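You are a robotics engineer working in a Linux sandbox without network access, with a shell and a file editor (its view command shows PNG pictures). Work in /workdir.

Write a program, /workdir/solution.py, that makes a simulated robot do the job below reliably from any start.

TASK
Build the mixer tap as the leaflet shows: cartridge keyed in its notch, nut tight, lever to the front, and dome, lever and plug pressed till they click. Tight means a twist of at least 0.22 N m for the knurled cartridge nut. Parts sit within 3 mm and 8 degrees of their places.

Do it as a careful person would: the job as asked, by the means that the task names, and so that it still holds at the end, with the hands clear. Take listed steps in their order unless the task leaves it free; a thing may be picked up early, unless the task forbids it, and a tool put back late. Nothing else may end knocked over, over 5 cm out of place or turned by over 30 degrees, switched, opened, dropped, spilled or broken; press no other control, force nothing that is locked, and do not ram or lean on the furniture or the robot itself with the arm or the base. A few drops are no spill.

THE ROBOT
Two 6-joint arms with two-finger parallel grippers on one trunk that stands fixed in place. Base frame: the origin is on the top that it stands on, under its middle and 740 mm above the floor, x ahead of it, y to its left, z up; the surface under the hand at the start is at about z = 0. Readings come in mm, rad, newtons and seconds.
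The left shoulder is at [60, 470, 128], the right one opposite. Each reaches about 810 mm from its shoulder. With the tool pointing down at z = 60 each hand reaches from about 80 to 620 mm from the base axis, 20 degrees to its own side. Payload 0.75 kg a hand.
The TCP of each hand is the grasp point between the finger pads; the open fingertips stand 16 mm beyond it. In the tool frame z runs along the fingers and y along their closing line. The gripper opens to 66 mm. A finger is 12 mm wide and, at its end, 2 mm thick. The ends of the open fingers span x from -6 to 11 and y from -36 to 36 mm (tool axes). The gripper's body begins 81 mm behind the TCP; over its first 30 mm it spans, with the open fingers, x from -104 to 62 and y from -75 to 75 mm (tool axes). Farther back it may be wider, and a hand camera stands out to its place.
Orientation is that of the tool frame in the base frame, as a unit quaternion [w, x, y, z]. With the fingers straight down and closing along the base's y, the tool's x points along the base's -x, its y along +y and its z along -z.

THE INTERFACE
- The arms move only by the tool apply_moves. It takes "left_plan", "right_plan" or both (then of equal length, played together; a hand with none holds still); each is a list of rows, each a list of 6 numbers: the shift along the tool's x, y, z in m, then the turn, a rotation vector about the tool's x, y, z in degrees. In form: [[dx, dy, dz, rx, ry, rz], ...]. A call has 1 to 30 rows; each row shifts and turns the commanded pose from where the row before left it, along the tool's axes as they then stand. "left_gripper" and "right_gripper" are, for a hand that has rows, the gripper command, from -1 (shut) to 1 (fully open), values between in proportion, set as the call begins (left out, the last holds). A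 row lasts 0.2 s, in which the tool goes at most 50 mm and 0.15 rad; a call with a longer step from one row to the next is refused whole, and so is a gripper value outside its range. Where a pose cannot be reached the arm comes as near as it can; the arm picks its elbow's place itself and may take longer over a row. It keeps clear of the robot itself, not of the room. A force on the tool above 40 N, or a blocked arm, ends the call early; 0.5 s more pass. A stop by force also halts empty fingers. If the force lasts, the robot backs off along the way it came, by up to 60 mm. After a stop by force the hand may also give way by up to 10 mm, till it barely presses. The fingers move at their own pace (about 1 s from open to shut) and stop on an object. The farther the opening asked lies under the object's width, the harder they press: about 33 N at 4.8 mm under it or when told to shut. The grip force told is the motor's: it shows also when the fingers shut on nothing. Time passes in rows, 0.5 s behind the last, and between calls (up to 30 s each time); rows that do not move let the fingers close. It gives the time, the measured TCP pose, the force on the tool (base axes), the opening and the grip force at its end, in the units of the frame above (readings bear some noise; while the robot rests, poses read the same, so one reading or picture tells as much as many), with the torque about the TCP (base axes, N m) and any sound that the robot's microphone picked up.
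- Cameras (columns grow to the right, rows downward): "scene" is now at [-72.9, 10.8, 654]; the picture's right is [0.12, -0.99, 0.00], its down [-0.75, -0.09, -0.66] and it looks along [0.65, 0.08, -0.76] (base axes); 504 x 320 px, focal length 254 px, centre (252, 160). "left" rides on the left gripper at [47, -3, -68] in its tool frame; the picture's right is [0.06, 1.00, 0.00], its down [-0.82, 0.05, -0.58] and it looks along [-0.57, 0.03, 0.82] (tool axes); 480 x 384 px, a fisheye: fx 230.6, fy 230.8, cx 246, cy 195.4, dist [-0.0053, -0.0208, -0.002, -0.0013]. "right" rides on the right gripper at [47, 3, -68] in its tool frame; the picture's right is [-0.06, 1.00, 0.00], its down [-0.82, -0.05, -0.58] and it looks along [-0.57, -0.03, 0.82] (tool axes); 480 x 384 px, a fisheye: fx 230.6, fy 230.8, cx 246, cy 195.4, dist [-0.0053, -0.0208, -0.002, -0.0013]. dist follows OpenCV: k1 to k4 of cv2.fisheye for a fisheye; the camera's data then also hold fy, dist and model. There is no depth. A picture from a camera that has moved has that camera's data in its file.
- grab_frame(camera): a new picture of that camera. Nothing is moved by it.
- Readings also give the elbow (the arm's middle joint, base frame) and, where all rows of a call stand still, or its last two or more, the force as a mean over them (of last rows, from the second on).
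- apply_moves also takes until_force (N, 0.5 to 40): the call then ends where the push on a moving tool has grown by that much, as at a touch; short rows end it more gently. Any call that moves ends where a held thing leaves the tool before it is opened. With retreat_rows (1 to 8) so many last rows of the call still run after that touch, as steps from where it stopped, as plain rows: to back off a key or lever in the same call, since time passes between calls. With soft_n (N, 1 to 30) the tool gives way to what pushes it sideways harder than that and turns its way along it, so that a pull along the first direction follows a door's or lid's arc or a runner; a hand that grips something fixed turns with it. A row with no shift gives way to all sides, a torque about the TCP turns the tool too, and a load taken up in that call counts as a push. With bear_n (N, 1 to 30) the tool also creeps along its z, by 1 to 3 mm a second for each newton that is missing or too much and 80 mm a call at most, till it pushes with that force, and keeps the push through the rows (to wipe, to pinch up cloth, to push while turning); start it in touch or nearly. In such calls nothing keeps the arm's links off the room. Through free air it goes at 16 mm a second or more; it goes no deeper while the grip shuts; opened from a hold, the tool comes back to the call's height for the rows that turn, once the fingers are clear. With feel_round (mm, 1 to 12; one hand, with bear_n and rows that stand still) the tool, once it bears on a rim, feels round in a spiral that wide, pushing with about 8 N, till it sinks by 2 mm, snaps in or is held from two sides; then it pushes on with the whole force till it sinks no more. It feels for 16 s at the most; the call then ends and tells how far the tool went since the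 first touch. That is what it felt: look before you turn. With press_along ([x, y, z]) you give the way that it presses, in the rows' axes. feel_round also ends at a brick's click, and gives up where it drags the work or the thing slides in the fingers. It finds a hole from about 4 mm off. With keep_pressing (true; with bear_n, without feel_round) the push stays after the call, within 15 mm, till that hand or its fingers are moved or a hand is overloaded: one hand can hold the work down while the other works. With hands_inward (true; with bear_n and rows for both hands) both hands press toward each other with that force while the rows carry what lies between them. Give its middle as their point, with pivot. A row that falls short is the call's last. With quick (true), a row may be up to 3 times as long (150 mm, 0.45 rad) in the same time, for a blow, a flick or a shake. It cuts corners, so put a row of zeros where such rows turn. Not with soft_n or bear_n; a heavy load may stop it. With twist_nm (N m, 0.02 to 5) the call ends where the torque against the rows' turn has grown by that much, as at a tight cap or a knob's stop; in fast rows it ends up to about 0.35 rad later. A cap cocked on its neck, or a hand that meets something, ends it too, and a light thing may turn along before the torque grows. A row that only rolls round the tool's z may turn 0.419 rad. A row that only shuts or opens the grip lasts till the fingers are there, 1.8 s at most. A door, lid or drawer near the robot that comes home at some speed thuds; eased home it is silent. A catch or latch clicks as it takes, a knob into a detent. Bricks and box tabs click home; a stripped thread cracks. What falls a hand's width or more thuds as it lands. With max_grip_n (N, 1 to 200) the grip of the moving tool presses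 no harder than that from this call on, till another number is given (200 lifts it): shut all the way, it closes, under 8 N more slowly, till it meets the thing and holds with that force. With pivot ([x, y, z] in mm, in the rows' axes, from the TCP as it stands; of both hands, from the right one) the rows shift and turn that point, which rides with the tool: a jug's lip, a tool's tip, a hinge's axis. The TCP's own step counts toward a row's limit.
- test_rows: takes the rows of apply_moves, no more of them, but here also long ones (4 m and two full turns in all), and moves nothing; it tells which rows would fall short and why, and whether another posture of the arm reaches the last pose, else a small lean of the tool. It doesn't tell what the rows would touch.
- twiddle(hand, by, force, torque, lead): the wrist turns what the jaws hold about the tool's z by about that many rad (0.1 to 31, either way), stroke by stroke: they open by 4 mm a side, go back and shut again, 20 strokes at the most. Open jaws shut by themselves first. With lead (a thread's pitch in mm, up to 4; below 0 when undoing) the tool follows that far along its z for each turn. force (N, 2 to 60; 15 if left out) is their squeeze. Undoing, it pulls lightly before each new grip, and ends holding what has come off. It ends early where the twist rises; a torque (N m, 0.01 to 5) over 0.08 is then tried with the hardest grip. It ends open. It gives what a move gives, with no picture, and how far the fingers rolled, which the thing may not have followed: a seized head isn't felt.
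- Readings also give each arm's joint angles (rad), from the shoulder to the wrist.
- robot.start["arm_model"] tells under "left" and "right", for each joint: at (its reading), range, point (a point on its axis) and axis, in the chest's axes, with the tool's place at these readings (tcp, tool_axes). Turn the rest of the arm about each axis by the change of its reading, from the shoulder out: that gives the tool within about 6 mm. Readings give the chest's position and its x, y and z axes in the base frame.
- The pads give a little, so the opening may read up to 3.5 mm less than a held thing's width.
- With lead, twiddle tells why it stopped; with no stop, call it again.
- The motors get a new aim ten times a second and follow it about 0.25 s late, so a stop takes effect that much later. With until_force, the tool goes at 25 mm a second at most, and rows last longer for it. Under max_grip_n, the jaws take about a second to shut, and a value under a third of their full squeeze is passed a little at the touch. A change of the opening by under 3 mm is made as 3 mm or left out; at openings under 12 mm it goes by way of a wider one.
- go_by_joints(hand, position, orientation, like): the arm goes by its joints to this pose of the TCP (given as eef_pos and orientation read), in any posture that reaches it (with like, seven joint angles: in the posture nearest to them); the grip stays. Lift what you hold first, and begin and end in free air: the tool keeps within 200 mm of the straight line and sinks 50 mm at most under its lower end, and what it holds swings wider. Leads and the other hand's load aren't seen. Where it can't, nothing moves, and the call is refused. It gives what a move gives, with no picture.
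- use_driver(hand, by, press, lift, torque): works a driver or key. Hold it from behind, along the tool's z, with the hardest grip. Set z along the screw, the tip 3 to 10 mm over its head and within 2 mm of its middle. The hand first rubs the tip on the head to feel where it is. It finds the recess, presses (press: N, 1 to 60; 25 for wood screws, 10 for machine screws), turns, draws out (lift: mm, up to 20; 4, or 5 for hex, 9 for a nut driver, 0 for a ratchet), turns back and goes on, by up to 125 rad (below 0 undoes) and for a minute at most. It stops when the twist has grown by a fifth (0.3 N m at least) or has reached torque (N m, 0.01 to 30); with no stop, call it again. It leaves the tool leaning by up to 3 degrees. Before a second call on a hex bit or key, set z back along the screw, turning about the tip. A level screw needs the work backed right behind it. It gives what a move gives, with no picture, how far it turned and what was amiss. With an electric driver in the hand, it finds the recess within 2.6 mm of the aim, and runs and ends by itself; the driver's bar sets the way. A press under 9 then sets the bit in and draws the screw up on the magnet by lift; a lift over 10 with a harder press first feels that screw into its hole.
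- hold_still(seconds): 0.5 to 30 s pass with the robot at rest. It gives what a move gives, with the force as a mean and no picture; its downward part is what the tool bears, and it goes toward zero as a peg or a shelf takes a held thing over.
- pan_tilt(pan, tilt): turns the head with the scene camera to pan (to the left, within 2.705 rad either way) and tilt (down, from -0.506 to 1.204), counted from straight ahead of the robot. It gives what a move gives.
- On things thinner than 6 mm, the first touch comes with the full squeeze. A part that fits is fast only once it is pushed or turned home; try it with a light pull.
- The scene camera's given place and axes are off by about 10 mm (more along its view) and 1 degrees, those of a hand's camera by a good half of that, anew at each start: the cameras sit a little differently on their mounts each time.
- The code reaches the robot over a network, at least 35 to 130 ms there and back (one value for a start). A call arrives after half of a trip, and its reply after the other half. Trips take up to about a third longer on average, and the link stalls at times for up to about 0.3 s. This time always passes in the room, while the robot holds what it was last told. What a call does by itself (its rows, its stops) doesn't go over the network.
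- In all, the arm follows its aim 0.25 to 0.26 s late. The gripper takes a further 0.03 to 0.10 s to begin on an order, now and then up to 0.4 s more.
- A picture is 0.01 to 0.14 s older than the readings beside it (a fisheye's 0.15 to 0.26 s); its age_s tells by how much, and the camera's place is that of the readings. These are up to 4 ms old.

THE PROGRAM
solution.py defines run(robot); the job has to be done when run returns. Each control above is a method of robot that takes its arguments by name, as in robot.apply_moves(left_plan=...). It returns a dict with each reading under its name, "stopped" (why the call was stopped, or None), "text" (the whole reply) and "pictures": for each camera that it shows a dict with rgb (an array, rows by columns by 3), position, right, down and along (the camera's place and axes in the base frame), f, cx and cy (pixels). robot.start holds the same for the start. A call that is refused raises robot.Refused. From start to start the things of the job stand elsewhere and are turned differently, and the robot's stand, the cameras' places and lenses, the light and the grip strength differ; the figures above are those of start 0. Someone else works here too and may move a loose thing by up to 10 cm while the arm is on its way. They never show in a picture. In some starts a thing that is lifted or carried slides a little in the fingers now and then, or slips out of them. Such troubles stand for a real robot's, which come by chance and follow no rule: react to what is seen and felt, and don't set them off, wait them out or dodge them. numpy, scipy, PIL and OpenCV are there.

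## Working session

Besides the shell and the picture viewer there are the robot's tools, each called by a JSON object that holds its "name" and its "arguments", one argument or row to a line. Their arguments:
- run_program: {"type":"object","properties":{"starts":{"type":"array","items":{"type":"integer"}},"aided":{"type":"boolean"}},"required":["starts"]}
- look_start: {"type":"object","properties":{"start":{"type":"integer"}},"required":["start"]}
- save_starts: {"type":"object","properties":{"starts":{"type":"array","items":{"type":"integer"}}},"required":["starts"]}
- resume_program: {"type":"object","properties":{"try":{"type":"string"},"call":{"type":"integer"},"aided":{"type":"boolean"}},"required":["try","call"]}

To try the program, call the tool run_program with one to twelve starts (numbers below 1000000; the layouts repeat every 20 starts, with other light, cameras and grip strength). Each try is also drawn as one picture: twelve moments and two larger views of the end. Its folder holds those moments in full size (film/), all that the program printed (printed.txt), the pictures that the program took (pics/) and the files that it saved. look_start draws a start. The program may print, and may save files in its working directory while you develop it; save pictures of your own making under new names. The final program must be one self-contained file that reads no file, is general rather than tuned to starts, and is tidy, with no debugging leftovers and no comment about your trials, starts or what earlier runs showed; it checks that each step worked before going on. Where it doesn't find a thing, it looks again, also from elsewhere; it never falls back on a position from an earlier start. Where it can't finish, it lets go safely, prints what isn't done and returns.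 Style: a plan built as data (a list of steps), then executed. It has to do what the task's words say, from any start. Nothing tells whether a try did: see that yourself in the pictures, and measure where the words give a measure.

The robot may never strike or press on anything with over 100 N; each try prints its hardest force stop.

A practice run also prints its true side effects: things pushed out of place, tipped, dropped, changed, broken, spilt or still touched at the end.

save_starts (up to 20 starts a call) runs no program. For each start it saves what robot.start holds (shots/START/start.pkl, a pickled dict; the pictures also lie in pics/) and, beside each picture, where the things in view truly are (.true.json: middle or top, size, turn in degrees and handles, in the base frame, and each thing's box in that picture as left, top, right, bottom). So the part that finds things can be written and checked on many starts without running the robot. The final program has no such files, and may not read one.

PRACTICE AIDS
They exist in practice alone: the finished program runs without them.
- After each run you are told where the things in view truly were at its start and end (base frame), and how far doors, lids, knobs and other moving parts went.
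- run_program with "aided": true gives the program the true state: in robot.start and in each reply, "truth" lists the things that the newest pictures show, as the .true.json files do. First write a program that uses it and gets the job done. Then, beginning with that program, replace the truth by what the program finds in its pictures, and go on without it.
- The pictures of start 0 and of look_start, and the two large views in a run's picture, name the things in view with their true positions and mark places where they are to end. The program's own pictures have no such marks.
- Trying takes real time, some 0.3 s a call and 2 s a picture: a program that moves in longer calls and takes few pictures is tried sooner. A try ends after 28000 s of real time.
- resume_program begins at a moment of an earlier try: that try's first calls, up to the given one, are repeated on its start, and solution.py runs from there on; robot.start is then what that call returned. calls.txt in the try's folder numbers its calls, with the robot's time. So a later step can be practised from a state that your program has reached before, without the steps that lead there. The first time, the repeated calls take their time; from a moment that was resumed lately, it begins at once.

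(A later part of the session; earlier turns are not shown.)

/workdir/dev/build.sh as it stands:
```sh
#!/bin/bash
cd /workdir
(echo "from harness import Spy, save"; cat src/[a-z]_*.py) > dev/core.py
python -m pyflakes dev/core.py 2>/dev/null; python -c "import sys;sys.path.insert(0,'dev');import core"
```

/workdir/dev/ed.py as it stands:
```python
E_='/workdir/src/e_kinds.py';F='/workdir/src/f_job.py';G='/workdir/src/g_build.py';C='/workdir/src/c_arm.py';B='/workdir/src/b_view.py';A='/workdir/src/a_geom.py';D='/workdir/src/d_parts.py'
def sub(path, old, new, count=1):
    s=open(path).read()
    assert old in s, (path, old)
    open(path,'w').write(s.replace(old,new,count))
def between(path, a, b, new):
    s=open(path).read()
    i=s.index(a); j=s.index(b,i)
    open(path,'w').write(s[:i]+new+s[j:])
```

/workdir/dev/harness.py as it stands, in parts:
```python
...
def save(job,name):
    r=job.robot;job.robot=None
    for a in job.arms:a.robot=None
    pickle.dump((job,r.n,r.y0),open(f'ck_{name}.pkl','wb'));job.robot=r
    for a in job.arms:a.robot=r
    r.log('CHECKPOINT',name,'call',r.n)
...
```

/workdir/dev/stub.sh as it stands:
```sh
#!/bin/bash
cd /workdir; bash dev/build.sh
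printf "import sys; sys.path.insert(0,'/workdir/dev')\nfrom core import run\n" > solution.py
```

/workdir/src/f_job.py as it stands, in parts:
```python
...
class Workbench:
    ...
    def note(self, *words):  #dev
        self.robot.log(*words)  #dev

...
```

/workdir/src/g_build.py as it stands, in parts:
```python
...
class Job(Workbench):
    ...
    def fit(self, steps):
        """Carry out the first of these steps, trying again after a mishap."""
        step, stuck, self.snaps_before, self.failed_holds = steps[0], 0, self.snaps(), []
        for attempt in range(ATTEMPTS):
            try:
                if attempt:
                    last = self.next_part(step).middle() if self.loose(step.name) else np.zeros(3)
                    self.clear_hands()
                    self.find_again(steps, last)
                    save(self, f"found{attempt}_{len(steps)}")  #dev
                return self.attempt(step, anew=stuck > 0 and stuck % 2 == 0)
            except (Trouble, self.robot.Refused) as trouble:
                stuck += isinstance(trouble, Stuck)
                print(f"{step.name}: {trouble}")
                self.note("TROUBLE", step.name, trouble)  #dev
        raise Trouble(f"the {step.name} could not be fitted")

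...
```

{"name": "run_program", "arguments": {
  "starts": [100,101,102,103,104,105,106,107,108,109],
  "aided": false
}}

```text
start 100: the program ran to its end; ended at 693 s after 502 calls; force stops 0; side effects: none; picture: runs/051_start100/film.png
truly, at the start (base frame, mm): black base ring middle [245.0, 145.0, 26.0], turned -90.0 degrees; white slide ring middle [245.0, 240.0, 23.0], turned -90.0 degrees; white slide ring middle [330.0, 200.0, 23.0], turned -90.0 degrees; swivel spout middle [420.0, 187.0, 60.0], turned 90.0 degrees; blue tap cartridge middle [244.0, -116.0, 47.0], turned -55.0 degrees; knurled cartridge nut middle [245.0, -210.0, 22.0], turned -90.0 degrees; chrome dome middle [330.0, -125.0, 35.0], turned -90.0 degrees; tap lever middle [420.0, -93.0, 37.0], turned 0.0 degrees; red lever plug middle [341.0, -234.0, 19.0], turned -95.0 degrees; tap body middle [275.0, 10.0, 68.0], turned -90.0 degrees; tap parts board middle [330.0, 10.0, 28.0], turned -90.0 degrees; mixer tap leaflet middle [619.0, -17.0, 133.0], turned -78.0 degrees; folded blue t-shirt middle [391.0, -447.0, 29.0], turned -89.0 degrees; folded blue t-shirt middle [397.0, -443.0, 9.0], turned -91.0 degrees; blue work t-shirt middle [378.0, 479.0, 54.0], its own corners (two of the hem, then the upper outer ends) [[467.0, 449.0, 2.0], [418.0, 468.0, 1.0], [481.0, 540.0, 16.0], [451.0, 522.0, 5.0]], the middle of its top edge [349.0, 484.0, 98.0], 10% lying open
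truly, at the end (base frame, mm): black base ring middle [274.0, 9.0, 30.0], turned -91.0 degrees; white slide ring middle [275.0, 8.0, 95.0], turned -92.0 degrees; white slide ring middle [274.0, 9.0, 39.0], turned -91.0 degrees; swivel spout middle [274.0, -62.0, 84.0], turned -90.0 degrees; chrome dome middle [274.0, 9.0, 122.0], turned -82.0 degrees; tap lever middle [238.0, 10.0, 167.0], turned -91.0 degrees; red lever plug middle [275.0, 9.0, 173.0], turned -63.0 degrees; blue work t-shirt middle [378.0, 479.0, 54.0], its own corners (two of the hem, then the upper outer ends) [[467.0, 449.0, 2.0], [418.0, 468.0, 1.0], [481.0, 540.0, 16.0], [451.0, 522.0, 5.0]], the middle of its top edge [349.0, 484.0, 98.0], 10% lying open; folded blue t-shirt middle [391.0, -447.0, 29.0], turned -89.0 degrees; folded blue t-shirt middle [397.0, -443.0, 9.0], turned -91.0 degrees; tap body middle [274.0, 9.0, 68.0], turned -90.0 degrees; tap parts board middle [330.0, 10.0, 28.0], turned -90.0 degrees

start 101: the program ran to its end; ended at 763 s after 532 calls; force stops 0; side effects: none; picture: runs/051_start101/film.png
truly, at the start (base frame, mm): black base ring middle [245.0, 145.0, 26.0], turned -90.0 degrees; white slide ring middle [245.0, 240.0, 23.0], turned -90.0 degrees; white slide ring middle [330.0, 200.0, 23.0], turned -90.0 degrees; swivel spout middle [420.0, 187.0, 60.0], turned 90.0 degrees; blue tap cartridge middle [244.0, -116.0, 47.0], turned -55.0 degrees; knurled cartridge nut middle [227.0, -204.0, 22.0], turned 39.0 degrees; chrome dome middle [330.0, -125.0, 35.0], turned -90.0 degrees; tap lever middle [420.0, -93.0, 37.0], turned 0.0 degrees; red lever plug middle [330.0, -215.0, 19.0], turned -90.0 degrees; tap body middle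 [275.0, 10.0, 68.0], turned -90.0 degrees; tap parts board middle [330.0, 10.0, 28.0], turned -90.0 degrees; mixer tap leaflet middle [602.0, 69.0, 133.0], turned -94.0 degrees; folded blue t-shirt middle [391.0, -447.0, 29.0], turned -89.0 degrees; folded blue t-shirt middle [397.0, -443.0, 9.0], turned -91.0 degrees; blue work t-shirt middle [378.0, 479.0, 54.0], its own corners (two of the hem, then the upper outer ends) [[467.0, 449.0, 2.0], [418.0, 468.0, 1.0], [481.0, 540.0, 16.0], [451.0, 522.0, 5.0]], the middle of its top edge [349.0, 484.0, 98.0], 10% lying open
truly, at the end (base frame, mm): black base ring middle [276.0, 10.0, 30.0], turned -99.0 degrees; white slide ring middle [276.0, 9.0, 95.0], turned -70.0 degrees; white slide ring middle [276.0, 10.0, 39.0], turned -99.0 degrees; swivel spout middle [275.0, -62.0, 84.0], turned -90.0 degrees; chrome dome middle [276.0, 9.0, 122.0], turned -82.0 degrees; tap lever middle [239.0, 9.0, 167.0], turned -90.0 degrees; red lever plug middle [276.0, 9.0, 173.0], turned -55.0 degrees; blue work t-shirt middle [378.0, 479.0, 54.0], its own corners (two of the hem, then the upper outer ends) [[467.0, 449.0, 2.0], [418.0, 468.0, 1.0], [481.0, 540.0, 16.0], [451.0, 522.0, 5.0]], the middle of its top edge [349.0, 484.0, 98.0], 10% lying open; folded blue t-shirt middle [391.0, -447.0, 29.0], turned -89.0 degrees; folded blue t-shirt middle [397.0, -443.0, 9.0], turned -91.0 degrees; tap body middle [276.0, 9.0, 68.0], turned -90.0 degrees; tap parts board middle [330.0, 10.0, 28.0], turned -90.0 degrees
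nut: the nut is no longer where it was

start 102: the program ran to its end; ended at 686 s after 479 calls; force stops 0; side effects: none; picture: runs/051_start102/film.png
truly, at the start (base frame, mm): black base ring middle [245.0, 145.0, 26.0], turned -90.0 degrees; white slide ring middle [245.0, 240.0, 23.0], turned -90.0 degrees; white slide ring middle [330.0, 200.0, 23.0], turned -90.0 degrees; swivel spout middle [420.0, 187.0, 60.0], turned 90.0 degrees; blue tap cartridge middle [244.0, -116.0, 47.0], turned -55.0 degrees; knurled cartridge nut middle [266.0, -216.0, 22.0], turned 103.0 degrees; chrome dome middle [330.0, -125.0, 35.0], turned -90.0 degrees; tap lever middle [420.0, -93.0, 37.0], turned 0.0 degrees; red lever plug middle [330.0, -215.0, 19.0], turned -90.0 degrees; tap body middle [275.0, 10.0, 68.0], turned -90.0 degrees; tap parts board middle [330.0, 10.0, 28.0], turned -90.0 degrees; folded blue t-shirt middle [391.0, -447.0, 29.0], turned -89.0 degrees; folded blue t-shirt middle [397.0, -443.0, 9.0], turned -91.0 degrees; mixer tap leaflet middle [638.0, 112.0, 133.0], turned -89.0 degrees
truly, at the end (base frame, mm): black base ring middle [275.0, 10.0, 30.0], turned -92.0 degrees; white slide ring middle [275.0, 10.0, 95.0], turned -80.0 degrees; white slide ring middle [275.0, 10.0, 39.0], turned -92.0 degrees; swivel spout middle [273.0, -61.0, 84.0], turned -91.0 degrees; chrome dome middle [275.0, 10.0, 122.0], turned -79.0 degrees; tap lever middle [237.0, 11.0, 167.0], turned -91.0 degrees; red lever plug middle [274.0, 10.0, 173.0], turned -70.0 degrees; blue work t-shirt middle [378.0, 479.0, 54.0], its own corners (two of the hem, then the upper outer ends) [[467.0, 449.0, 2.0], [418.0, 468.0, 1.0], [481.0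, 540.0, 16.0], [451.0, 522.0, 5.0]], the middle of its top edge [349.0, 484.0, 98.0], 10% lying open; folded blue t-shirt middle [391.0, -447.0, 29.0], turned -89.0 degrees; folded blue t-shirt middle [397.0, -443.0, 9.0], turned -91.0 degrees; tap body middle [275.0, 10.0, 68.0], turned -90.0 degrees; tap parts board middle [330.0, 10.0, 28.0], turned -90.0 degrees

start 103: the program ran to its end; ended at 777 s after 564 calls; force stops 0; side effects: none; picture: runs/051_start103/film.png
truly, at the start (base frame, mm): black base ring middle [245.0, 145.0, 26.0], turned -90.0 degrees; white slide ring middle [245.0, 240.0, 23.0], turned -90.0 degrees; white slide ring middle [330.0, 200.0, 23.0], turned -90.0 degrees; swivel spout middle [420.0, 187.0, 60.0], turned 90.0 degrees; blue tap cartridge middle [244.0, -116.0, 47.0], turned -55.0 degrees; knurled cartridge nut middle [245.0, -210.0, 22.0], turned -90.0 degrees; chrome dome middle [318.0, -103.0, 35.0], turned -108.0 degrees; tap lever middle [420.0, -93.0, 37.0], turned 0.0 degrees; red lever plug middle [330.0, -215.0, 19.0], turned -90.0 degrees; tap body middle [275.0, 10.0, 68.0], turned -90.0 degrees; tap parts board middle [330.0, 10.0, 28.0], turned -90.0 degrees; mixer tap leaflet middle [642.0, 114.0, 133.0], turned -90.0 degrees; folded blue t-shirt middle [391.0, -447.0, 29.0], turned -89.0 degrees; folded blue t-shirt middle [397.0, -443.0, 9.0], turned -91.0 degrees; blue work t-shirt middle [378.0, 479.0, 54.0], its own corners (two of the hem, then the upper outer ends) [[467.0, 450.0, 2.0], [418.0, 468.0, 1.0], [481.0, 540.0, 16.0], [451.0, 522.0, 5.0]], the middle of its top edge [348.0, 484.0, 98.0], 10% lying open
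truly, at the end (base frame, mm): black base ring middle [274.0, 9.0, 30.0], turned -95.0 degrees; white slide ring middle [274.0, 9.0, 95.0], turned -77.0 degrees; white slide ring middle [274.0, 9.0, 39.0], turned -82.0 degrees; swivel spout middle [274.0, -62.0, 84.0], turned -90.0 degrees; blue tap cartridge middle [273.0, 10.0, 126.0], turned -90.0 degrees; chrome dome middle [274.0, 9.0, 122.0], turned -95.0 degrees; tap lever middle [237.0, 9.0, 167.0], turned -89.0 degrees; red lever plug middle [274.0, 10.0, 173.0], turned -69.0 degrees; blue work t-shirt middle [378.0, 479.0, 54.0], its own corners (two of the hem, then the upper outer ends) [[467.0, 450.0, 2.0], [418.0, 468.0, 1.0], [481.0, 540.0, 16.0], [451.0, 522.0, 5.0]], the middle of its top edge [348.0, 484.0, 98.0], 10% lying open; folded blue t-shirt middle [391.0, -447.0, 29.0], turned -89.0 degrees; folded blue t-shirt middle [397.0, -443.0, 9.0], turned -91.0 degrees; tap body middle [274.0, 9.0, 68.0], turned -90.0 degrees; tap parts board middle [330.0, 10.0, 28.0], turned -90.0 degrees
lever: a pose is out of reach

start 104: the program ran to its end; ended at 1021 s after 668 calls; force stops 0; side effects: none; picture: runs/051_start104/film.png
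truly, at the start (base frame, mm): black base ring middle [245.0, 95.0, 26.0], turned -90.0 degrees; white slide ring middle [245.0, 190.0, 23.0], turned -90.0 degrees; white slide ring middle [330.0, 150.0, 23.0], turned -90.0 degrees; swivel spout middle [420.0, 137.0, 60.0], turned 90.0 degrees; blue tap cartridge middle [233.0, -144.0, 47.0], turned -167.0 degrees; knurled cartridge nut middle [245.0, -260.0, 22.0], turned -90.0 degrees; chrome dome middle [320.0, -158.0, 35.0], turned -52.0 degrees; tap lever middle [420.0, -143.0, 37.0], turned 0.0 degrees; red lever plug middle [335.0, -246.0, 19.0], turned 59.0 degrees; tap body middle [275.0, -40.0, 68.0], turned -90.0 degrees; tap parts board middle [330.0, -40.0, 28.0], turned -90.0 degrees; mixer tap leaflet middle [640.0, -6.0, 133.0], turned -88.0 degrees; blue work t-shirt middle [378.0, 429.0, 54.0], its own corners (two of the hem, then the upper outer ends) [[467.0, 399.0, 2.0], [418.0, 418.0, 1.0], [481.0, 490.0, 16.0], [451.0, 472.0, 5.0]], the middle of its top edge [348.0, 434.0, 98.0], 10% lying open; folded blue t-shirt middle [391.0, -497.0, 29.0], turned -89.0 degrees; folded blue t-shirt middle [397.0, -493.0, 9.0], turned -91.0 degrees
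truly, at the end (base frame, mm): black base ring middle [275.0, -40.0, 30.0], turned -94.0 degrees; white slide ring middle [245.0, 190.0, 23.0], turned -90.0 degrees; white slide ring middle [275.0, -40.0, 39.0], turned -112.0 degrees; swivel spout middle [363.0, 205.0, 37.0], turned 150.0 degrees; blue tap cartridge middle [233.0, -144.0, 47.0], turned -167.0 degrees; knurled cartridge nut middle [245.0, -260.0, 22.0], turned -90.0 degrees; chrome dome middle [320.0, -158.0, 35.0], turned -52.0 degrees; tap lever middle [420.0, -144.0, 36.0], turned 0.0 degrees; blue work t-shirt middle [378.0, 429.0, 54.0], its own corners (two of the hem, then the upper outer ends) [[467.0, 399.0, 2.0], [418.0, 418.0, 1.0], [481.0, 490.0, 16.0], [451.0, 472.0, 5.0]], the middle of its top edge [348.0, 434.0, 98.0], 10% lying open; folded blue t-shirt middle [391.0, -497.0, 29.0], turned -89.0 degrees; folded blue t-shirt middle [397.0, -493.0, 9.0], turned -91.0 degrees; tap body middle [275.0, -40.0, 68.0], turned -90.0 degrees; tap parts board middle [330.0, -40.0, 28.0], turned -90.0 degrees
spout: a pose is out of reach
spout: a pose is out of reach
spout: a pose is out of reach
spout: a pose is out of reach
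spout: a pose is out of reach
spout: a pose is out of reach
spout: a pose is out of reach
spout: a pose is out of reach
Stopped: the spout could not be fitted. Not done: fitting the spout, fitting the white ring, fitting the cartridge, fitting the nut, fitting the dome, fitting the lever, fitting the plug, pointing the spout.

start 105: the program ran to its end; ended at 767 s after 570 calls; force stops 1, the hardest at 40 N; side effects: none; picture: runs/051_start105/film.png
truly, at the start (base frame, mm): black base ring middle [245.0, 145.0, 26.0], turned -90.0 degrees; white slide ring middle [245.0, 240.0, 23.0], turned -90.0 degrees; white slide ring middle [330.0, 200.0, 23.0], turned -90.0 degrees; swivel spout middle [420.0, 187.0, 60.0], turned 90.0 degrees; blue tap cartridge middle [244.0, -116.0, 47.0], turned -55.0 degrees; knurled cartridge nut middle [245.0, -210.0, 22.0], turned -90.0 degrees; chrome dome middle [324.0, -143.0, 35.0], turned -7.0 degrees; tap lever middle [420.0, -93.0, 37.0], turned 0.0 degrees; red lever plug middle [330.0, -215.0, 19.0], turned -90.0 degrees; tap body middle [275.0, 10.0, 68.0], turned -90.0 degrees; tap parts board middle [330.0, 10.0, 28.0], turned -90.0 degrees; mixer tap leaflet middle [641.0, 40.0, 133.0], turned -84.0 degrees; blue work t-shirt middle [378.0, 479.0, 54.0], its own corners (two of the hem, then the upper outer ends) [[467.0, 449.0, 2.0], [418.0, 468.0, 1.0], [481.0, 540.0, 16.0], [451.0, 522.0, 5.0]], the middle of its top edge [349.0, 484.0, 98.0], 10% lying open; folded blue t-shirt middle [391.0, -447.0, 29.0], turned -89.0 degrees; folded blue t-shirt middle [397.0, -443.0, 9.0], turned -91.0 degrees
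truly, at the end (base frame, mm): black base ring middle [275.0, 11.0, 30.0], turned -94.0 degrees; white slide ring middle [276.0, 10.0, 95.0], turned -90.0 degrees; white slide ring middle [275.0, 11.0, 39.0], turned -94.0 degrees; swivel spout middle [273.0, -60.0, 84.0], turned -91.0 degrees; chrome dome middle [275.0, 11.0, 122.0], turned 7.0 degrees; tap lever middle [237.0, 12.0, 167.0], turned -91.0 degrees; red lever plug middle [274.0, 11.0, 173.0], turned -70.0 degrees; blue work t-shirt middle [378.0, 479.0, 54.0], its own corners (two of the hem, then the upper outer ends) [[467.0, 449.0, 2.0], [418.0, 468.0, 1.0], [481.0, 540.0, 16.0], [451.0, 522.0, 5.0]], the middle of its top edge [349.0, 484.0, 98.0], 10% lying open; folded blue t-shirt middle [391.0, -447.0, 29.0], turned -89.0 degrees; folded blue t-shirt middle [397.0, -443.0, 9.0], turned -91.0 degrees; tap body middle [275.0, 11.0, 68.0], turned -90.0 degrees; tap parts board middle [330.0, 10.0, 28.0], turned -90.0 degrees
lever: the lever has slipped out of the hand

start 106: the program ran to its end; ended at 677 s after 503 calls; force stops 0; side effects: none; picture: runs/051_start106/film.png
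truly, at the start (base frame, mm): black base ring middle [245.0, 145.0, 26.0], turned -90.0 degrees; white slide ring middle [245.0, 240.0, 23.0], turned -90.0 degrees; white slide ring middle [330.0, 200.0, 23.0], turned -90.0 degrees; swivel spout middle [425.0, 219.0, 52.0], turned -103.0 degrees; blue tap cartridge middle [244.0, -116.0, 47.0], turned -55.0 degrees; knurled cartridge nut middle [252.0, -218.0, 22.0], turned -166.0 degrees; chrome dome middle [330.0, -125.0, 35.0], turned -90.0 degrees; tap lever middle [420.0, -93.0, 38.0], turned 0.0 degrees; red lever plug middle [330.0, -215.0, 19.0], turned -90.0 degrees; tap body middle [275.0, 10.0, 68.0], turned -90.0 degrees; tap parts board middle [330.0, 10.0, 28.0], turned -90.0 degrees; mixer tap leaflet middle [615.0, -27.0, 133.0], turned -92.0 degrees; folded blue t-shirt middle [391.0, -447.0, 29.0], turned -89.0 degrees; folded blue t-shirt middle [397.0, -443.0, 9.0], turned -91.0 degrees; blue work t-shirt middle [378.0, 479.0, 54.0], its own corners (two of the hem, then the upper outer ends) [[467.0, 450.0, 2.0], [418.0, 468.0, 1.0], [481.0, 540.0, 16.0], [451.0, 522.0, 5.0]], the middle of its top edge [348.0, 484.0, 98.0], 10% lying open
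truly, at the end (base frame, mm): black base ring middle [274.0, 12.0, 30.0], turned -96.0 degrees; white slide ring middle [275.0, 10.0, 95.0], turned -91.0 degrees; white slide ring middle [274.0, 12.0, 39.0], turned -96.0 degrees; swivel spout middle [274.0, -60.0, 84.0], turned -90.0 degrees; chrome dome middle [275.0, 11.0, 122.0], turned -85.0 degrees; tap lever middle [237.0, 12.0, 167.0], turned -90.0 degrees; red lever plug middle [274.0, 12.0, 173.0], turned -74.0 degrees; blue work t-shirt middle [378.0, 479.0, 54.0], its own corners (two of the hem, then the upper outer ends) [[467.0, 450.0, 2.0], [418.0, 468.0, 1.0], [481.0, 540.0, 16.0], [451.0, 522.0, 5.0]], the middle of its top edge [348.0, 484.0, 98.0], 10% lying open; folded blue t-shirt middle [391.0, -447.0, 29.0], turned -89.0 degrees; folded blue t-shirt middle [397.0, -443.0, 9.0], turned -91.0 degrees; tap body middle [275.0, 11.0, 68.0], turned -90.0 degrees; tap parts board middle [330.0, 10.0, 28.0], turned -90.0 degrees

start 107: the program ran to its end; ended at 713 s after 517 calls; force stops 0; side effects: none; picture: runs/051_start107/film.png
truly, at the start (base frame, mm): black base ring middle [245.0, 95.0, 26.0], turned -90.0 degrees; white slide ring middle [245.0, 190.0, 23.0], turned -90.0 degrees; white slide ring middle [330.0, 150.0, 23.0], turned -90.0 degrees; swivel spout middle [420.0, 137.0, 60.0], turned 90.0 degrees; blue tap cartridge middle [244.0, -166.0, 47.0], turned -55.0 degrees; knurled cartridge nut middle [228.0, -249.0, 22.0], turned 44.0 degrees; chrome dome middle [330.0, -175.0, 35.0], turned -90.0 degrees; tap lever middle [420.0, -143.0, 37.0], turned 0.0 degrees; red lever plug middle [332.0, -238.0, 19.0], turned -143.0 degrees; tap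 body middle [275.0, -40.0, 68.0], turned -90.0 degrees; tap parts board middle [330.0, -40.0, 28.0], turned -90.0 degrees; mixer tap leaflet middle [578.0, 61.0, 133.0], turned -90.0 degrees; folded blue t-shirt middle [391.0, -497.0, 29.0], turned -89.0 degrees; folded blue t-shirt middle [397.0, -493.0, 9.0], turned -91.0 degrees; blue work t-shirt middle [378.0, 429.0, 54.0], its own corners (two of the hem, then the upper outer ends) [[467.0, 399.0, 2.0], [418.0, 418.0, 1.0], [481.0, 490.0, 16.0], [451.0, 472.0, 5.0]], the middle of its top edge [348.0, 434.0, 98.0], 10% lying open
truly, at the end (base frame, mm): black base ring middle [274.0, -40.0, 30.0], turned -94.0 degrees; white slide ring middle [276.0, -40.0, 95.0], turned -93.0 degrees; white slide ring middle [275.0, -39.0, 39.0], turned -84.0 degrees; swivel spout middle [273.0, -111.0, 84.0], turned -91.0 degrees; blue tap cartridge middle [273.0, -39.0, 126.0], turned -90.0 degrees; knurled cartridge nut middle [275.0, -40.0, 125.0], turned 53.0 degrees; chrome dome middle [275.0, -40.0, 122.0], turned -73.0 degrees; tap lever middle [237.0, -39.0, 167.0], turned -89.0 degrees; red lever plug middle [274.0, -39.0, 173.0], turned -112.0 degrees; blue work t-shirt middle [378.0, 429.0, 54.0], its own corners (two of the hem, then the upper outer ends) [[467.0, 399.0, 2.0], [418.0, 418.0, 1.0], [481.0, 490.0, 16.0], [451.0, 472.0, 5.0]], the middle of its top edge [348.0, 434.0, 98.0], 10% lying open; folded blue t-shirt middle [391.0, -497.0, 29.0], turned -89.0 degrees; folded blue t-shirt middle [397.0, -493.0, 9.0], turned -91.0 degrees; tap body middle [275.0, -40.0, 68.0], turned -90.0 degrees; tap parts board middle [330.0, -40.0, 28.0], turned -90.0 degrees; mixer tap leaflet middle [578.0, 61.0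, 133.0], turned -90.0 degrees

start 108: the program ran to its end; ended at 742 s after 546 calls; force stops 0; side effects: none; picture: runs/051_start108/film.png
truly, at the start (base frame, mm): black base ring middle [245.0, 145.0, 26.0], turned -90.0 degrees; white slide ring middle [245.0, 240.0, 23.0], turned -90.0 degrees; white slide ring middle [330.0, 200.0, 23.0], turned -90.0 degrees; swivel spout middle [420.0, 187.0, 60.0], turned 90.0 degrees; blue tap cartridge middle [244.0, -116.0, 47.0], turned -55.0 degrees; knurled cartridge nut middle [256.0, -194.0, 22.0], turned -73.0 degrees; chrome dome middle [330.0, -125.0, 35.0], turned -90.0 degrees; tap lever middle [420.0, -93.0, 37.0], turned 0.0 degrees; red lever plug middle [330.0, -215.0, 19.0], turned -90.0 degrees; tap body middle [275.0, 10.0, 68.0], turned -90.0 degrees; tap parts board middle [330.0, 10.0, 28.0], turned -90.0 degrees; mixer tap leaflet middle [582.0, 72.0, 133.0], turned -90.0 degrees; folded blue t-shirt middle [391.0, -447.0, 29.0], turned -89.0 degrees; folded blue t-shirt middle [397.0, -443.0, 9.0], turned -91.0 degrees; blue work t-shirt middle [378.0, 479.0, 54.0], its own corners (two of the hem, then the upper outer ends) [[467.0, 449.0, 2.0], [418.0, 468.0, 1.0], [481.0, 540.0, 16.0], [451.0, 522.0, 5.0]], the middle of its top edge [349.0, 484.0, 98.0], 10% lying open
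truly, at the end (base frame, mm): black base ring middle [275.0, 11.0, 30.0], turned -91.0 degrees; white slide ring middle [275.0, 10.0, 95.0], turned -66.0 degrees; white slide ring middle [275.0, 11.0, 39.0], turned -91.0 degrees; swivel spout middle [274.0, -60.0, 84.0], turned -90.0 degrees; chrome dome middle [275.0, 11.0, 122.0], turned -83.0 degrees; tap lever middle [238.0, 12.0, 167.0], turned -90.0 degrees; red lever plug middle [275.0, 12.0, 173.0], turned -72.0 degrees; blue work t-shirt middle [378.0, 479.0, 54.0], its own corners (two of the hem, then the upper outer ends) [[467.0, 449.0, 2.0], [418.0, 468.0, 1.0], [481.0, 540.0, 16.0], [451.0, 522.0, 5.0]], the middle of its top edge [349.0, 484.0, 98.0], 10% lying open; folded blue t-shirt middle [391.0, -447.0, 29.0], turned -89.0 degrees; folded blue t-shirt middle [397.0, -443.0, 9.0], turned -91.0 degrees; tap body middle [275.0, 11.0, 68.0], turned -90.0 degrees; tap parts board middle [330.0, 10.0, 28.0], turned -90.0 degrees
nut: the nut is no longer where it was

start 109: the program ran to its end; ended at 787 s after 571 calls; force stops 0; side effects: none; picture: runs/051_start109/film.png
truly, at the start (base frame, mm): black base ring middle [245.0, 145.0, 26.0], turned -90.0 degrees; white slide ring middle [245.0, 240.0, 23.0], turned -90.0 degrees; white slide ring middle [330.0, 200.0, 23.0], turned -90.0 degrees; swivel spout middle [420.0, 187.0, 60.0], turned 90.0 degrees; blue tap cartridge middle [261.0, -122.0, 47.0], turned -77.0 degrees; knurled cartridge nut middle [264.0, -198.0, 22.0], turned 163.0 degrees; chrome dome middle [330.0, -125.0, 35.0], turned -90.0 degrees; tap lever middle [420.0, -93.0, 37.0], turned 0.0 degrees; red lever plug middle [330.0, -215.0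, 19.0], turned -90.0 degrees; tap body middle [275.0, 10.0, 68.0], turned -90.0 degrees; tap parts board middle [330.0, 10.0, 28.0], turned -90.0 degrees; mixer tap leaflet middle [590.0, -39.0, 133.0], turned -89.0 degrees; folded blue t-shirt middle [391.0, -447.0, 29.0], turned -89.0 degrees; folded blue t-shirt middle [397.0, -443.0, 9.0], turned -91.0 degrees; blue work t-shirt middle [378.0, 479.0, 54.0], its own corners (two of the hem, then the upper outer ends) [[467.0, 449.0, 2.0], [418.0, 468.0, 1.0], [481.0, 540.0, 16.0], [451.0, 522.0, 5.0]], the middle of its top edge [349.0, 484.0, 98.0], 10% lying open
truly, at the end (base frame, mm): black base ring middle [274.0, 11.0, 30.0], turned -98.0 degrees; white slide ring middle [275.0, 10.0, 95.0], turned -64.0 degrees; white slide ring middle [275.0, 12.0, 39.0], turned -80.0 degrees; swivel spout middle [274.0, -60.0, 84.0], turned -90.0 degrees; chrome dome middle [274.0, 11.0, 122.0], turned -72.0 degrees; tap lever middle [237.0, 12.0, 167.0], turned -91.0 degrees; red lever plug middle [274.0, 12.0, 173.0], turned -60.0 degrees; blue work t-shirt middle [378.0, 479.0, 54.0], its own corners (two of the hem, then the upper outer ends) [[467.0, 449.0, 2.0], [418.0, 468.0, 1.0], [481.0, 540.0, 16.0], [451.0, 522.0, 5.0]], the middle of its top edge [349.0, 484.0, 98.0], 10% lying open; folded blue t-shirt middle [391.0, -447.0, 29.0], turned -89.0 degrees; folded blue t-shirt middle [397.0, -443.0, 9.0], turned -91.0 degrees; tap body middle [274.0, 11.0, 68.0], turned -90.0 degrees; tap parts board middle [330.0, 10.0, 28.0], turned -90.0 degrees
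white ring: a pose is out of reach
```

View /workdir/runs/051_start104/film.png

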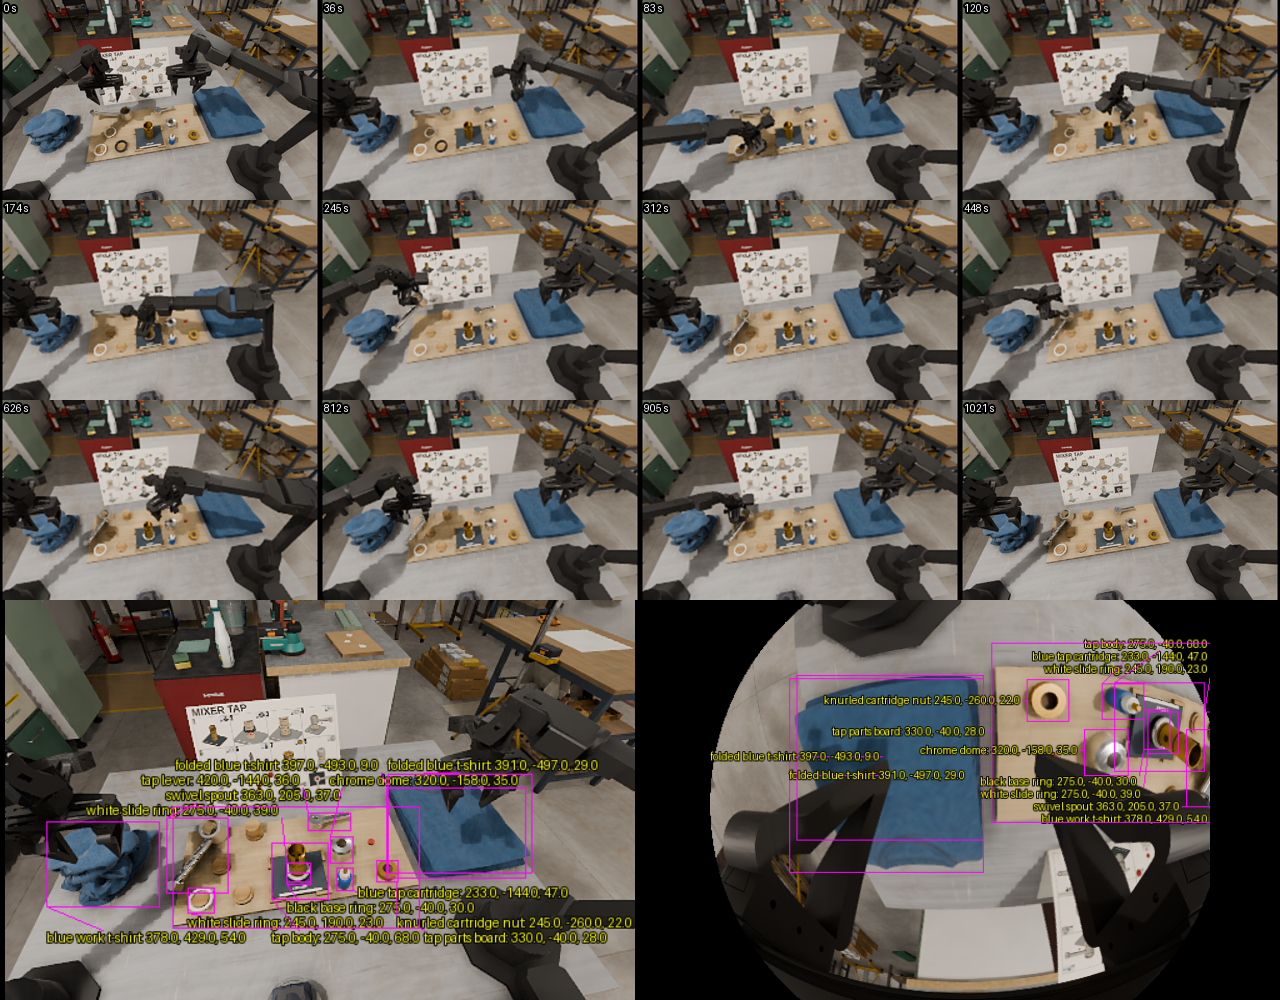

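```bash
cd /workdir; ls runs/051_start104 runs/051_start104/pics | head -20; sed -n 88,135p runs/051_start104/calls.txt | cut -c1-170; grep -h "out of reach" runs/0[45]*/log.txt | sed 's/.*TROUBLE//' | sort | uniq -c
```

```text
runs/051_start104:
calls.txt
film
film.png
pics
printed.txt
solution.py

runs/051_start104/pics:
000_left.json
000_left.png
000_right.json
000_right.png
000_scene.json
000_scene.png
001_left.json
001_left.png
003_right.json
003_right.png
011_left.json
88 139.3 s apply_moves
89 139.4 s grab_frame
90 140.9 s apply_moves
91 141.0 s grab_frame
92 142.3 s apply_moves
93 142.3 s grab_frame
94 143.6 s apply_moves
95 143.6 s grab_frame
96 147.1 s apply_moves
97 147.2 s grab_frame
98 148.2 s apply_moves
99 149.2 s apply_moves
100 149.2 s grab_frame
101 150.4 s apply_moves
102 151.3 s apply_moves
103 152.3 s apply_moves
104 152.4 s grab_frame
105 153.4 s apply_moves
106 154.8 s apply_moves
107 155.9 s apply_moves
108 156.9 s apply_moves
109 158.8 s apply_moves
110 158.9 s grab_frame
111 163.9 s apply_moves
112 164.7 s go_by_joints
113 168.1 s apply_moves
114 170.0 s apply_moves
115 170.1 s grab_frame
116 171.0 s apply_moves
117 173.0 s apply_moves
118 174.1 s apply_moves
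119 175.1 s apply_moves
120 176.0 s apply_moves
121 177.4 s apply_moves
122 178.7 s apply_moves
123 180.1 s apply_moves
124 181.4 s apply_moves
125 182.8 s apply_moves
126 184.1 s apply_moves
127 185.5 s apply_moves
128 186.8 s apply_moves
129 187.8 s apply_moves
130 189.6 s apply_moves
131 191.3 s apply_moves
132 191.4 s grab_frame
133 192.7 s apply_moves
134 196.5 s apply_moves
135 197.8 s apply_moves
      1  dome a pose is out of reach
      1  plug a pose is out of reach
      3  spout a pose is out of reach
      1  white ring a pose is out of reach
```

```bash
cd /workdir && python - <<'E'
import sys; sys.path.insert(0,'dev')
from ed import *
sub(G,'''                self.note("TROUBLE", step.name, trouble)  #dev''','''                self.note("TROUBLE", step.name, trouble, [f.name for f in __import__("traceback").extract_tb(trouble.__traceback__)])  #dev
                save(self, f"trouble{attempt}_{len(steps)}")  #dev''')
E
bash dev/stub.sh; cat solution.py; sed -i 's/^run=.*//' solution.py; tail -3 solution.py
```

```text
import sys; sys.path.insert(0,'/workdir/dev')
from core import run
import sys; sys.path.insert(0,'/workdir/dev')
from core import run
```

{"name": "run_program", "arguments": {
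  "starts": [104,103],
  "aided": true
}}

```text
start 104: the program ran to its end; ended at 646 s after 490 calls; force stops 0; side effects: none; picture: runs/052_start104/film.png
truly, at the start (base frame, mm): black base ring middle [245.0, 95.0, 26.0], turned -90.0 degrees; white slide ring middle [245.0, 190.0, 23.0], turned -90.0 degrees; white slide ring middle [330.0, 150.0, 23.0], turned -90.0 degrees; swivel spout middle [420.0, 137.0, 60.0], turned 90.0 degrees; blue tap cartridge middle [233.0, -144.0, 47.0], turned -167.0 degrees; knurled cartridge nut middle [245.0, -260.0, 22.0], turned -90.0 degrees; chrome dome middle [320.0, -158.0, 35.0], turned -52.0 degrees; tap lever middle [420.0, -143.0, 37.0], turned 0.0 degrees; red lever plug middle [335.0, -246.0, 19.0], turned 59.0 degrees; tap body middle [275.0, -40.0, 68.0], turned -90.0 degrees; tap parts board middle [330.0, -40.0, 28.0], turned -90.0 degrees; mixer tap leaflet middle [640.0, -6.0, 133.0], turned -88.0 degrees; blue work t-shirt middle [378.0, 429.0, 54.0], its own corners (two of the hem, then the upper outer ends) [[467.0, 399.0, 2.0], [418.0, 418.0, 1.0], [481.0, 490.0, 16.0], [451.0, 472.0, 5.0]], the middle of its top edge [348.0, 434.0, 98.0], 10% lying open; folded blue t-shirt middle [391.0, -497.0, 29.0], turned -89.0 degrees; folded blue t-shirt middle [397.0, -493.0, 9.0], turned -91.0 degrees
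truly, at the end (base frame, mm): black base ring middle [275.0, -39.0, 30.0], turned -95.0 degrees; white slide ring middle [276.0, -39.0, 95.0], turned -91.0 degrees; white slide ring middle [275.0, -39.0, 39.0], turned -95.0 degrees; swivel spout middle [274.0, -110.0, 84.0], turned -91.0 degrees; blue tap cartridge middle [273.0, -38.0, 126.0], turned -90.0 degrees; knurled cartridge nut middle [275.0, -39.0, 125.0], turned -87.0 degrees; chrome dome middle [275.0, -39.0, 122.0], turned -41.0 degrees; tap lever middle [237.0, -39.0, 167.0], turned -89.0 degrees; red lever plug middle [274.0, -38.0, 173.0], turned 76.0 degrees; blue work t-shirt middle [378.0, 429.0, 54.0], its own corners (two of the hem, then the upper outer ends) [[467.0, 399.0, 2.0], [418.0, 418.0, 1.0], [481.0, 490.0, 16.0], [451.0, 472.0, 5.0]], the middle of its top edge [348.0, 434.0, 98.0], 10% lying open; folded blue t-shirt middle [391.0, -497.0, 29.0], turned -89.0 degrees; folded blue t-shirt middle [397.0, -493.0, 9.0], turned -91.0 degrees; tap body middle [275.0, -39.0, 68.0], turned -90.0 degrees; tap parts board middle [330.0, -40.0, 28.0], turned -90.0 degrees

start 103: the program ran to its end; ended at 709 s after 516 calls; force stops 0; side effects: none; picture: runs/052_start103/film.png
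truly, at the start (base frame, mm): black base ring middle [245.0, 145.0, 26.0], turned -90.0 degrees; white slide ring middle [245.0, 240.0, 23.0], turned -90.0 degrees; white slide ring middle [330.0, 200.0, 23.0], turned -90.0 degrees; swivel spout middle [420.0, 187.0, 60.0], turned 90.0 degrees; blue tap cartridge middle [244.0, -116.0, 47.0], turned -55.0 degrees; knurled cartridge nut middle [245.0, -210.0, 22.0], turned -90.0 degrees; chrome dome middle [318.0, -103.0, 35.0], turned -108.0 degrees; tap lever middle [420.0, -93.0, 37.0], turned 0.0 degrees; red lever plug middle [330.0, -215.0, 19.0], turned -90.0 degrees; tap body middle [275.0, 10.0, 68.0], turned -90.0 degrees; tap parts board middle [330.0, 10.0, 28.0], turned -90.0 degrees; mixer tap leaflet middle [642.0, 114.0, 133.0], turned -90.0 degrees; folded blue t-shirt middle [391.0, -447.0, 29.0], turned -89.0 degrees; folded blue t-shirt middle [397.0, -443.0, 9.0], turned -91.0 degrees; blue work t-shirt middle [378.0, 479.0, 54.0], its own corners (two of the hem, then the upper outer ends) [[467.0, 450.0, 2.0], [418.0, 468.0, 1.0], [481.0, 540.0, 16.0], [451.0, 522.0, 5.0]], the middle of its top edge [348.0, 484.0, 98.0], 10% lying open
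truly, at the end (base frame, mm): black base ring middle [275.0, 10.0, 30.0], turned -96.0 degrees; white slide ring middle [275.0, 9.0, 95.0], turned -79.0 degrees; white slide ring middle [275.0, 10.0, 39.0], turned -96.0 degrees; swivel spout middle [274.0, -62.0, 84.0], turned -90.0 degrees; blue tap cartridge middle [273.0, 10.0, 126.0], turned -90.0 degrees; chrome dome middle [275.0, 9.0, 122.0], turned -97.0 degrees; tap lever middle [238.0, 10.0, 167.0], turned -90.0 degrees; red lever plug middle [275.0, 10.0, 173.0], turned -70.0 degrees; blue work t-shirt middle [378.0, 479.0, 54.0], its own corners (two of the hem, then the upper outer ends) [[467.0, 450.0, 2.0], [418.0, 468.0, 1.0], [481.0, 540.0, 16.0], [451.0, 522.0, 5.0]], the middle of its top edge [348.0, 484.0, 98.0], 10% lying open; folded blue t-shirt middle [391.0, -447.0, 29.0], turned -89.0 degrees; folded blue t-shirt middle [397.0, -443.0, 9.0], turned -91.0 degrees; tap body middle [275.0, 9.0, 68.0], turned -90.0 degrees; tap parts board middle [330.0, 10.0, 28.0], turned -90.0 degrees
lever: the lever has slipped out of the hand
```

```bash
cd /workdir; awk '/CHECKPOINT step2/{p=1} /CHECKPOINT step3/{p=0} p' runs/052_start104/log.txt | grep -v "look " | cut -c1-170 | head -40; awk '$4=="grab_frame"{printf "%s:%s ", $1,$2}' runs/051_start104/calls.txt | cut -c1-1500; echo; ls runs/051_start104/pics | grep png | tr '\n' ' ' | cut -c1-1500; cat dev/mont.py | head -20
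```

```text
[127 165s] CHECKPOINT step2 call 127
[127 165s] plan spout left cost 20 room [10.38  5.17 38.11] side 125 end 165 hand yaw -146 lean 20
[128 168s] route right [ -40. -330.  260.] room 98 top 260
[130 174s] route left [142.22 107.9  128.24] room 78 top 182
[133 181s]    spot [145.44 103.63  22.45] [0.81 0.11 0.71 0.64 0.03 0.63] 87 0.63 0.61 | ERR [-0.8 -0.9  2.3] tilt 3 dyaw 1
[133 181s]    key 1 | ERR [-0.8 -0.9  2.3] tilt 3 dyaw 1
[135 183s]    spot [145.5  104.39  22.82] [ 0.07  0.75  0.37 -0.08  0.62 -0.09] 87 0.64 0.63 | ERR [-0.1 -0.1  2.6] tilt 3 dyaw 0
[138 185s]    spot [145.09 104.58  22.73] [-0.41  0.19 -0.09  0.07  0.15  0.04] 76 0.66 0.65 | ERR [-0.5  0.1  2.6] tilt 3 dyaw 0
[138 185s]    at [-0.05 -0.19 -0.97  0.1   0.16 -0.37]
[139 187s]    shut 56.7 28.6 [-0.15  0.14 -0.29  0.25  0.18 -0.38]
[140 187s]    hold 56.7 [-0.11  0.05 -0.23 -0.    0.1  -0.46] 70 0.66 0.65 tilt 1.9 | ERR [-1.  -0.1  2. ] tilt 2 dyaw 1
[142 188s]    hold 56.7 [-2.17  0.46  0.68 -0.85 -3.56 -0.57] 71 0.62 0.61 tilt 3.2 | ERR [-1.1  0.4  2.2] tilt 3 dyaw 1
[144 189s]    hold 56.7 [-1.87  0.3   0.49 -1.29 -2.61 -0.41] 66 0.56 0.55 tilt 2.6 | ERR [-1.5  0.6  2.5] tilt 3 dyaw 1
[146 191s]    hold 55.8 [-2.34 -0.22  2.79  0.04 -1.78 -0.66] 58 0.49 0.48 tilt 1.6 | ERR [ 0.2 -0.3  3.8] tilt 6 dyaw -3
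[148 192s]    hold 55.8 [-0.35  0.04 -0.78 -0.81 -3.79 -2.79] 72 0.57 0.55 tilt 4.0 | ERR [-2.1  0.3  1.4] tilt 5 dyaw 0
[148 192s] route left [  0.82  -2.51 196.1 ] room 22 top 196
[151 201s]    hold 55.8 [-0.08 -0.08 -0.11  1.04 -0.05  0.47] 87 0.69 0.67 tilt 0.9 | ERR [-0.9  0.1  1. ] tilt 1 dyaw 0
[151 201s]    axis body [-0.6   0.4  25.23] 24 0.58
[154 204s]    hold 55.8 [-0.04 -0.1   0.02  0.29 -0.06  0.03] 87 0.68 0.67 tilt 0.3 | ERR [-0.6 -0.3  1.6] tilt 0 dyaw -0
[154 204s]    axis body [-1.36  0.85 25.43] 19 0.43
[155 205s]     over [  0.54   0.28 126.17] tilt 0.2 yaw 164.9 F [  5.83 -13.95   2.  ] w 55.8
[156 206s]     down 119 (119.0) [  0.1   -0.27 118.78] tilt 0.1 yaw 164.9 F [  5.52 -13.35  -0.5 ] w 55.8
[157 207s]     down 112 (111.7) [  0.13  -0.49 111.86] tilt 0.5 yaw 165.3 F [  4.72 -13.06   0.7 ] w 55.8
[158 207s]    hold 55.8 [-0.27  0.3   0.24 -0.47 -0.53 -0.27] 75 0.66 0.64 tilt 1.1 | ERR [-0.3 -0.7  1. ] tilt 2 dyaw -0
[158 207s]    axis body [-1.16  1.17 25.57] 27 0.49
[159 208s]     down 98 (97.2) [  0.48  -0.77 100.64] tilt 0.6 yaw 164.8 F [ 1.43 -3.29  0.4 ] w 55.8
[160 209s]     down 98 (94.5) [ 0.47 -0.34 99.41] tilt 0.4 yaw 165.2 F [-2.47  7.98 -5.2 ] w 55.8
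[161 211s]     down 80 (75.4) [ 0.76 -1.03 82.14] tilt 0.3 yaw 165.1 F [ 3.16 -6.67  5.6 ] w 55.8
[162 212s]     down 80 (73.4) [ 0.58 -1.13 79.17] tilt 0.3 yaw 164.8 F [ 4.28 -8.56  4.6 ] w 55.8
[163 213s]     down 60 (53.9) [ 0.73 -0.31 60.76] tilt 0.3 yaw 165.0 F [ 2.26 -6.18  1.2 ] w 55.8
[164 214s]     down 45 (38.1) [ 0.85 -0.25 45.78] tilt 0.4 yaw 165.0 F [ 2.96 -6.07  1.2 ] w 55.8
[167 216s]    inspect spout [-1.07  1.44 43.76] tilt 0.4 yaw 164.7 75 0.75 [0.73 0.7  0.32 0.33 0.28 0.31 0.27 0.25 0.26] | ERR [-0.8 -0.   2.9] tilt 1 dyaw -0
1:1.7 3:3.1 9:11.9 12:14.7 14:18.0 16:20.0 18:22.2 23:29.5 26:32.4 29:36.5 31:38.8 33:41.1 39:74.9 41:76.4 45:79.7 47:81.2 49:82.5 51:84.1 53:87.7 56:89.8 62:94.9 68:101.5 73:113.3 75:116.6 78:120.8 84:135.7 86:137.2 89:139.4 91:141.0 93:142.3 95:143.6 97:147.2 100:149.2 104:152.4 110:158.9 115:170.1 132:191.4 136:197.9 138:201.1 141:205.3 147:221.0 149:222.4 152:224.7 154:226.4 156:227.7 158:229.0 160:230.3 162:231.6 165:241.0 168:246.7 182:264.9 185:267.9 187:271.2 189:273.2 191:275.4 196:282.7 199:286.0 202:290.2 204:292.4 206:294.7 211:319.7 213:322.9 215:326.2 219:338.5 221:340.0 224:342.6 226:344.2 228:346.9 230:348.7 232:350.0 234:351.1 237:355.1 251:373.3 254:376.7 256:380.0 258:382.0 260:384.3 265:391.6 268:394.9 271:399.1 273:401.5 275:403.7 280:430.6 282:433.8 284:437.1 288:448.8 290:450.4 293:452.8 295:454.4 297:456.9 299:458.7 301:460.0 303:461.1 306:465.1 320:483.5 323:486.7 326:490.9 328:492.7 330:495.0 335:502.3 338:505.4 341:509.6 344:512.6 346:514.9 351:541.9 353:545.2 355:548.4 359:560.6 361:562.1 364:564.8 366:566.4 368:568.9 370:570.7 372:572.0 374:573.3 377:577.0 391:595.2 394:598.2 397:602.4 399:604.4 401:606.6 406:613.9 409:617.2 412:621.3 414:623.6 416:625.8 421:648.9 423:652.1 425:655.3 429:666.4 431:667.8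 434:670.4 436:672.0 438:674.7 440:676.4 442:677.7 444:679.0 447:682.7 461:700.8 464:704.0 467:708.1 469:710.2 471:712.4 476:719.7 479:723.1 482:727.3 484:729.6 486:731.8 491:758.0 493:761.3 495:764.5 499:777.2 501:778.7 504:781.3 506:782.9 508:785.

000_left.png 000_right.png 000_scene.png 001_left.png 003_right.png 011_left.png 014_left.png 017_left.png 019_left.png 021_left.png 027_right.png 031_right.png 035_right.png 037_right.png 039_right.png 047_left.png 049_left.png 054_left.png 056_left.png 059_left.png 061_left.png 064_left.png 067_left.png 074_left.png 081_left.png 088_right.png 090_right.png 094_right.png 101_left.png 104_left.png 107_left.png 109_left.png 111_left.png 113_left.png 116_left.png 119_left.png 123_left.png 130_left.png 136_right.png 155_right.png 160_right.png 162_right.png 165_right.png 173_left.png 175_left.png 178_left.png 180_left.png 182_left.png 184_left.png 186_left.png 189_left.png 192_left.png 196_left.png 211_left.png 214_left.png 216_left.png 219_left.png 221_left.png 226_right.png 229_right.png 233_right.png 235_right.png 237_right.png 243_left.png 245_left.png 247_left.png 252_left.png 254_left.png 257_left.png 259_left.png 261_left.png 263_left.png 266_left.png 268_left.png 271_left.png 286_left.png 289_left.png 291_left.png 293_left.png 295_left.png 301_right.png 304_right.png 307_right.png 309_right.png 311_right.png 317_left.png 319_left.png 321_left.png 326_left.png 328_left.png 331_left.png 333_left.png 335_left.png 337_left.png 339_left.png 341_left.png 344_left.png 359_left.png 362_left.png 365_left.png 367_left.png 369_left.png 375_right.png 378_right.png 381_right.png 384_right.png 386_right.png 392_left.png 394_left.png 396_left.png 400_left.png 402_left.png 406_left.png 
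import cv2,numpy as np,pickle,sys
def mont(ims,cols=3,path='/tmp/a.png'):
    h=max(i.shape[0] for i in ims); w=max(i.shape[1] for i in ims)
    ims=[cv2.copyMakeBorder(i,0,h-i.shape[0],0,w-i.shape[1],0) for i in ims]
    while len(ims)%cols: ims.append(np.zeros_like(ims[0]))
    cv2.imwrite(path,np.vstack([np.hstack(ims[r:r+cols]) for r in range(0,len(ims),cols)]))
def bgr(s): return np.ascontiguousarray(s['pic']['rgb'][...,::-1])
def label(im,t):
    im=np.ascontiguousarray(im); cv2.putText(im,str(t),(4,16),0,0.55,(0,0,0),3); cv2.putText(im,str(t),(4,16),0,0.55,(0,255,255),1); return im
```

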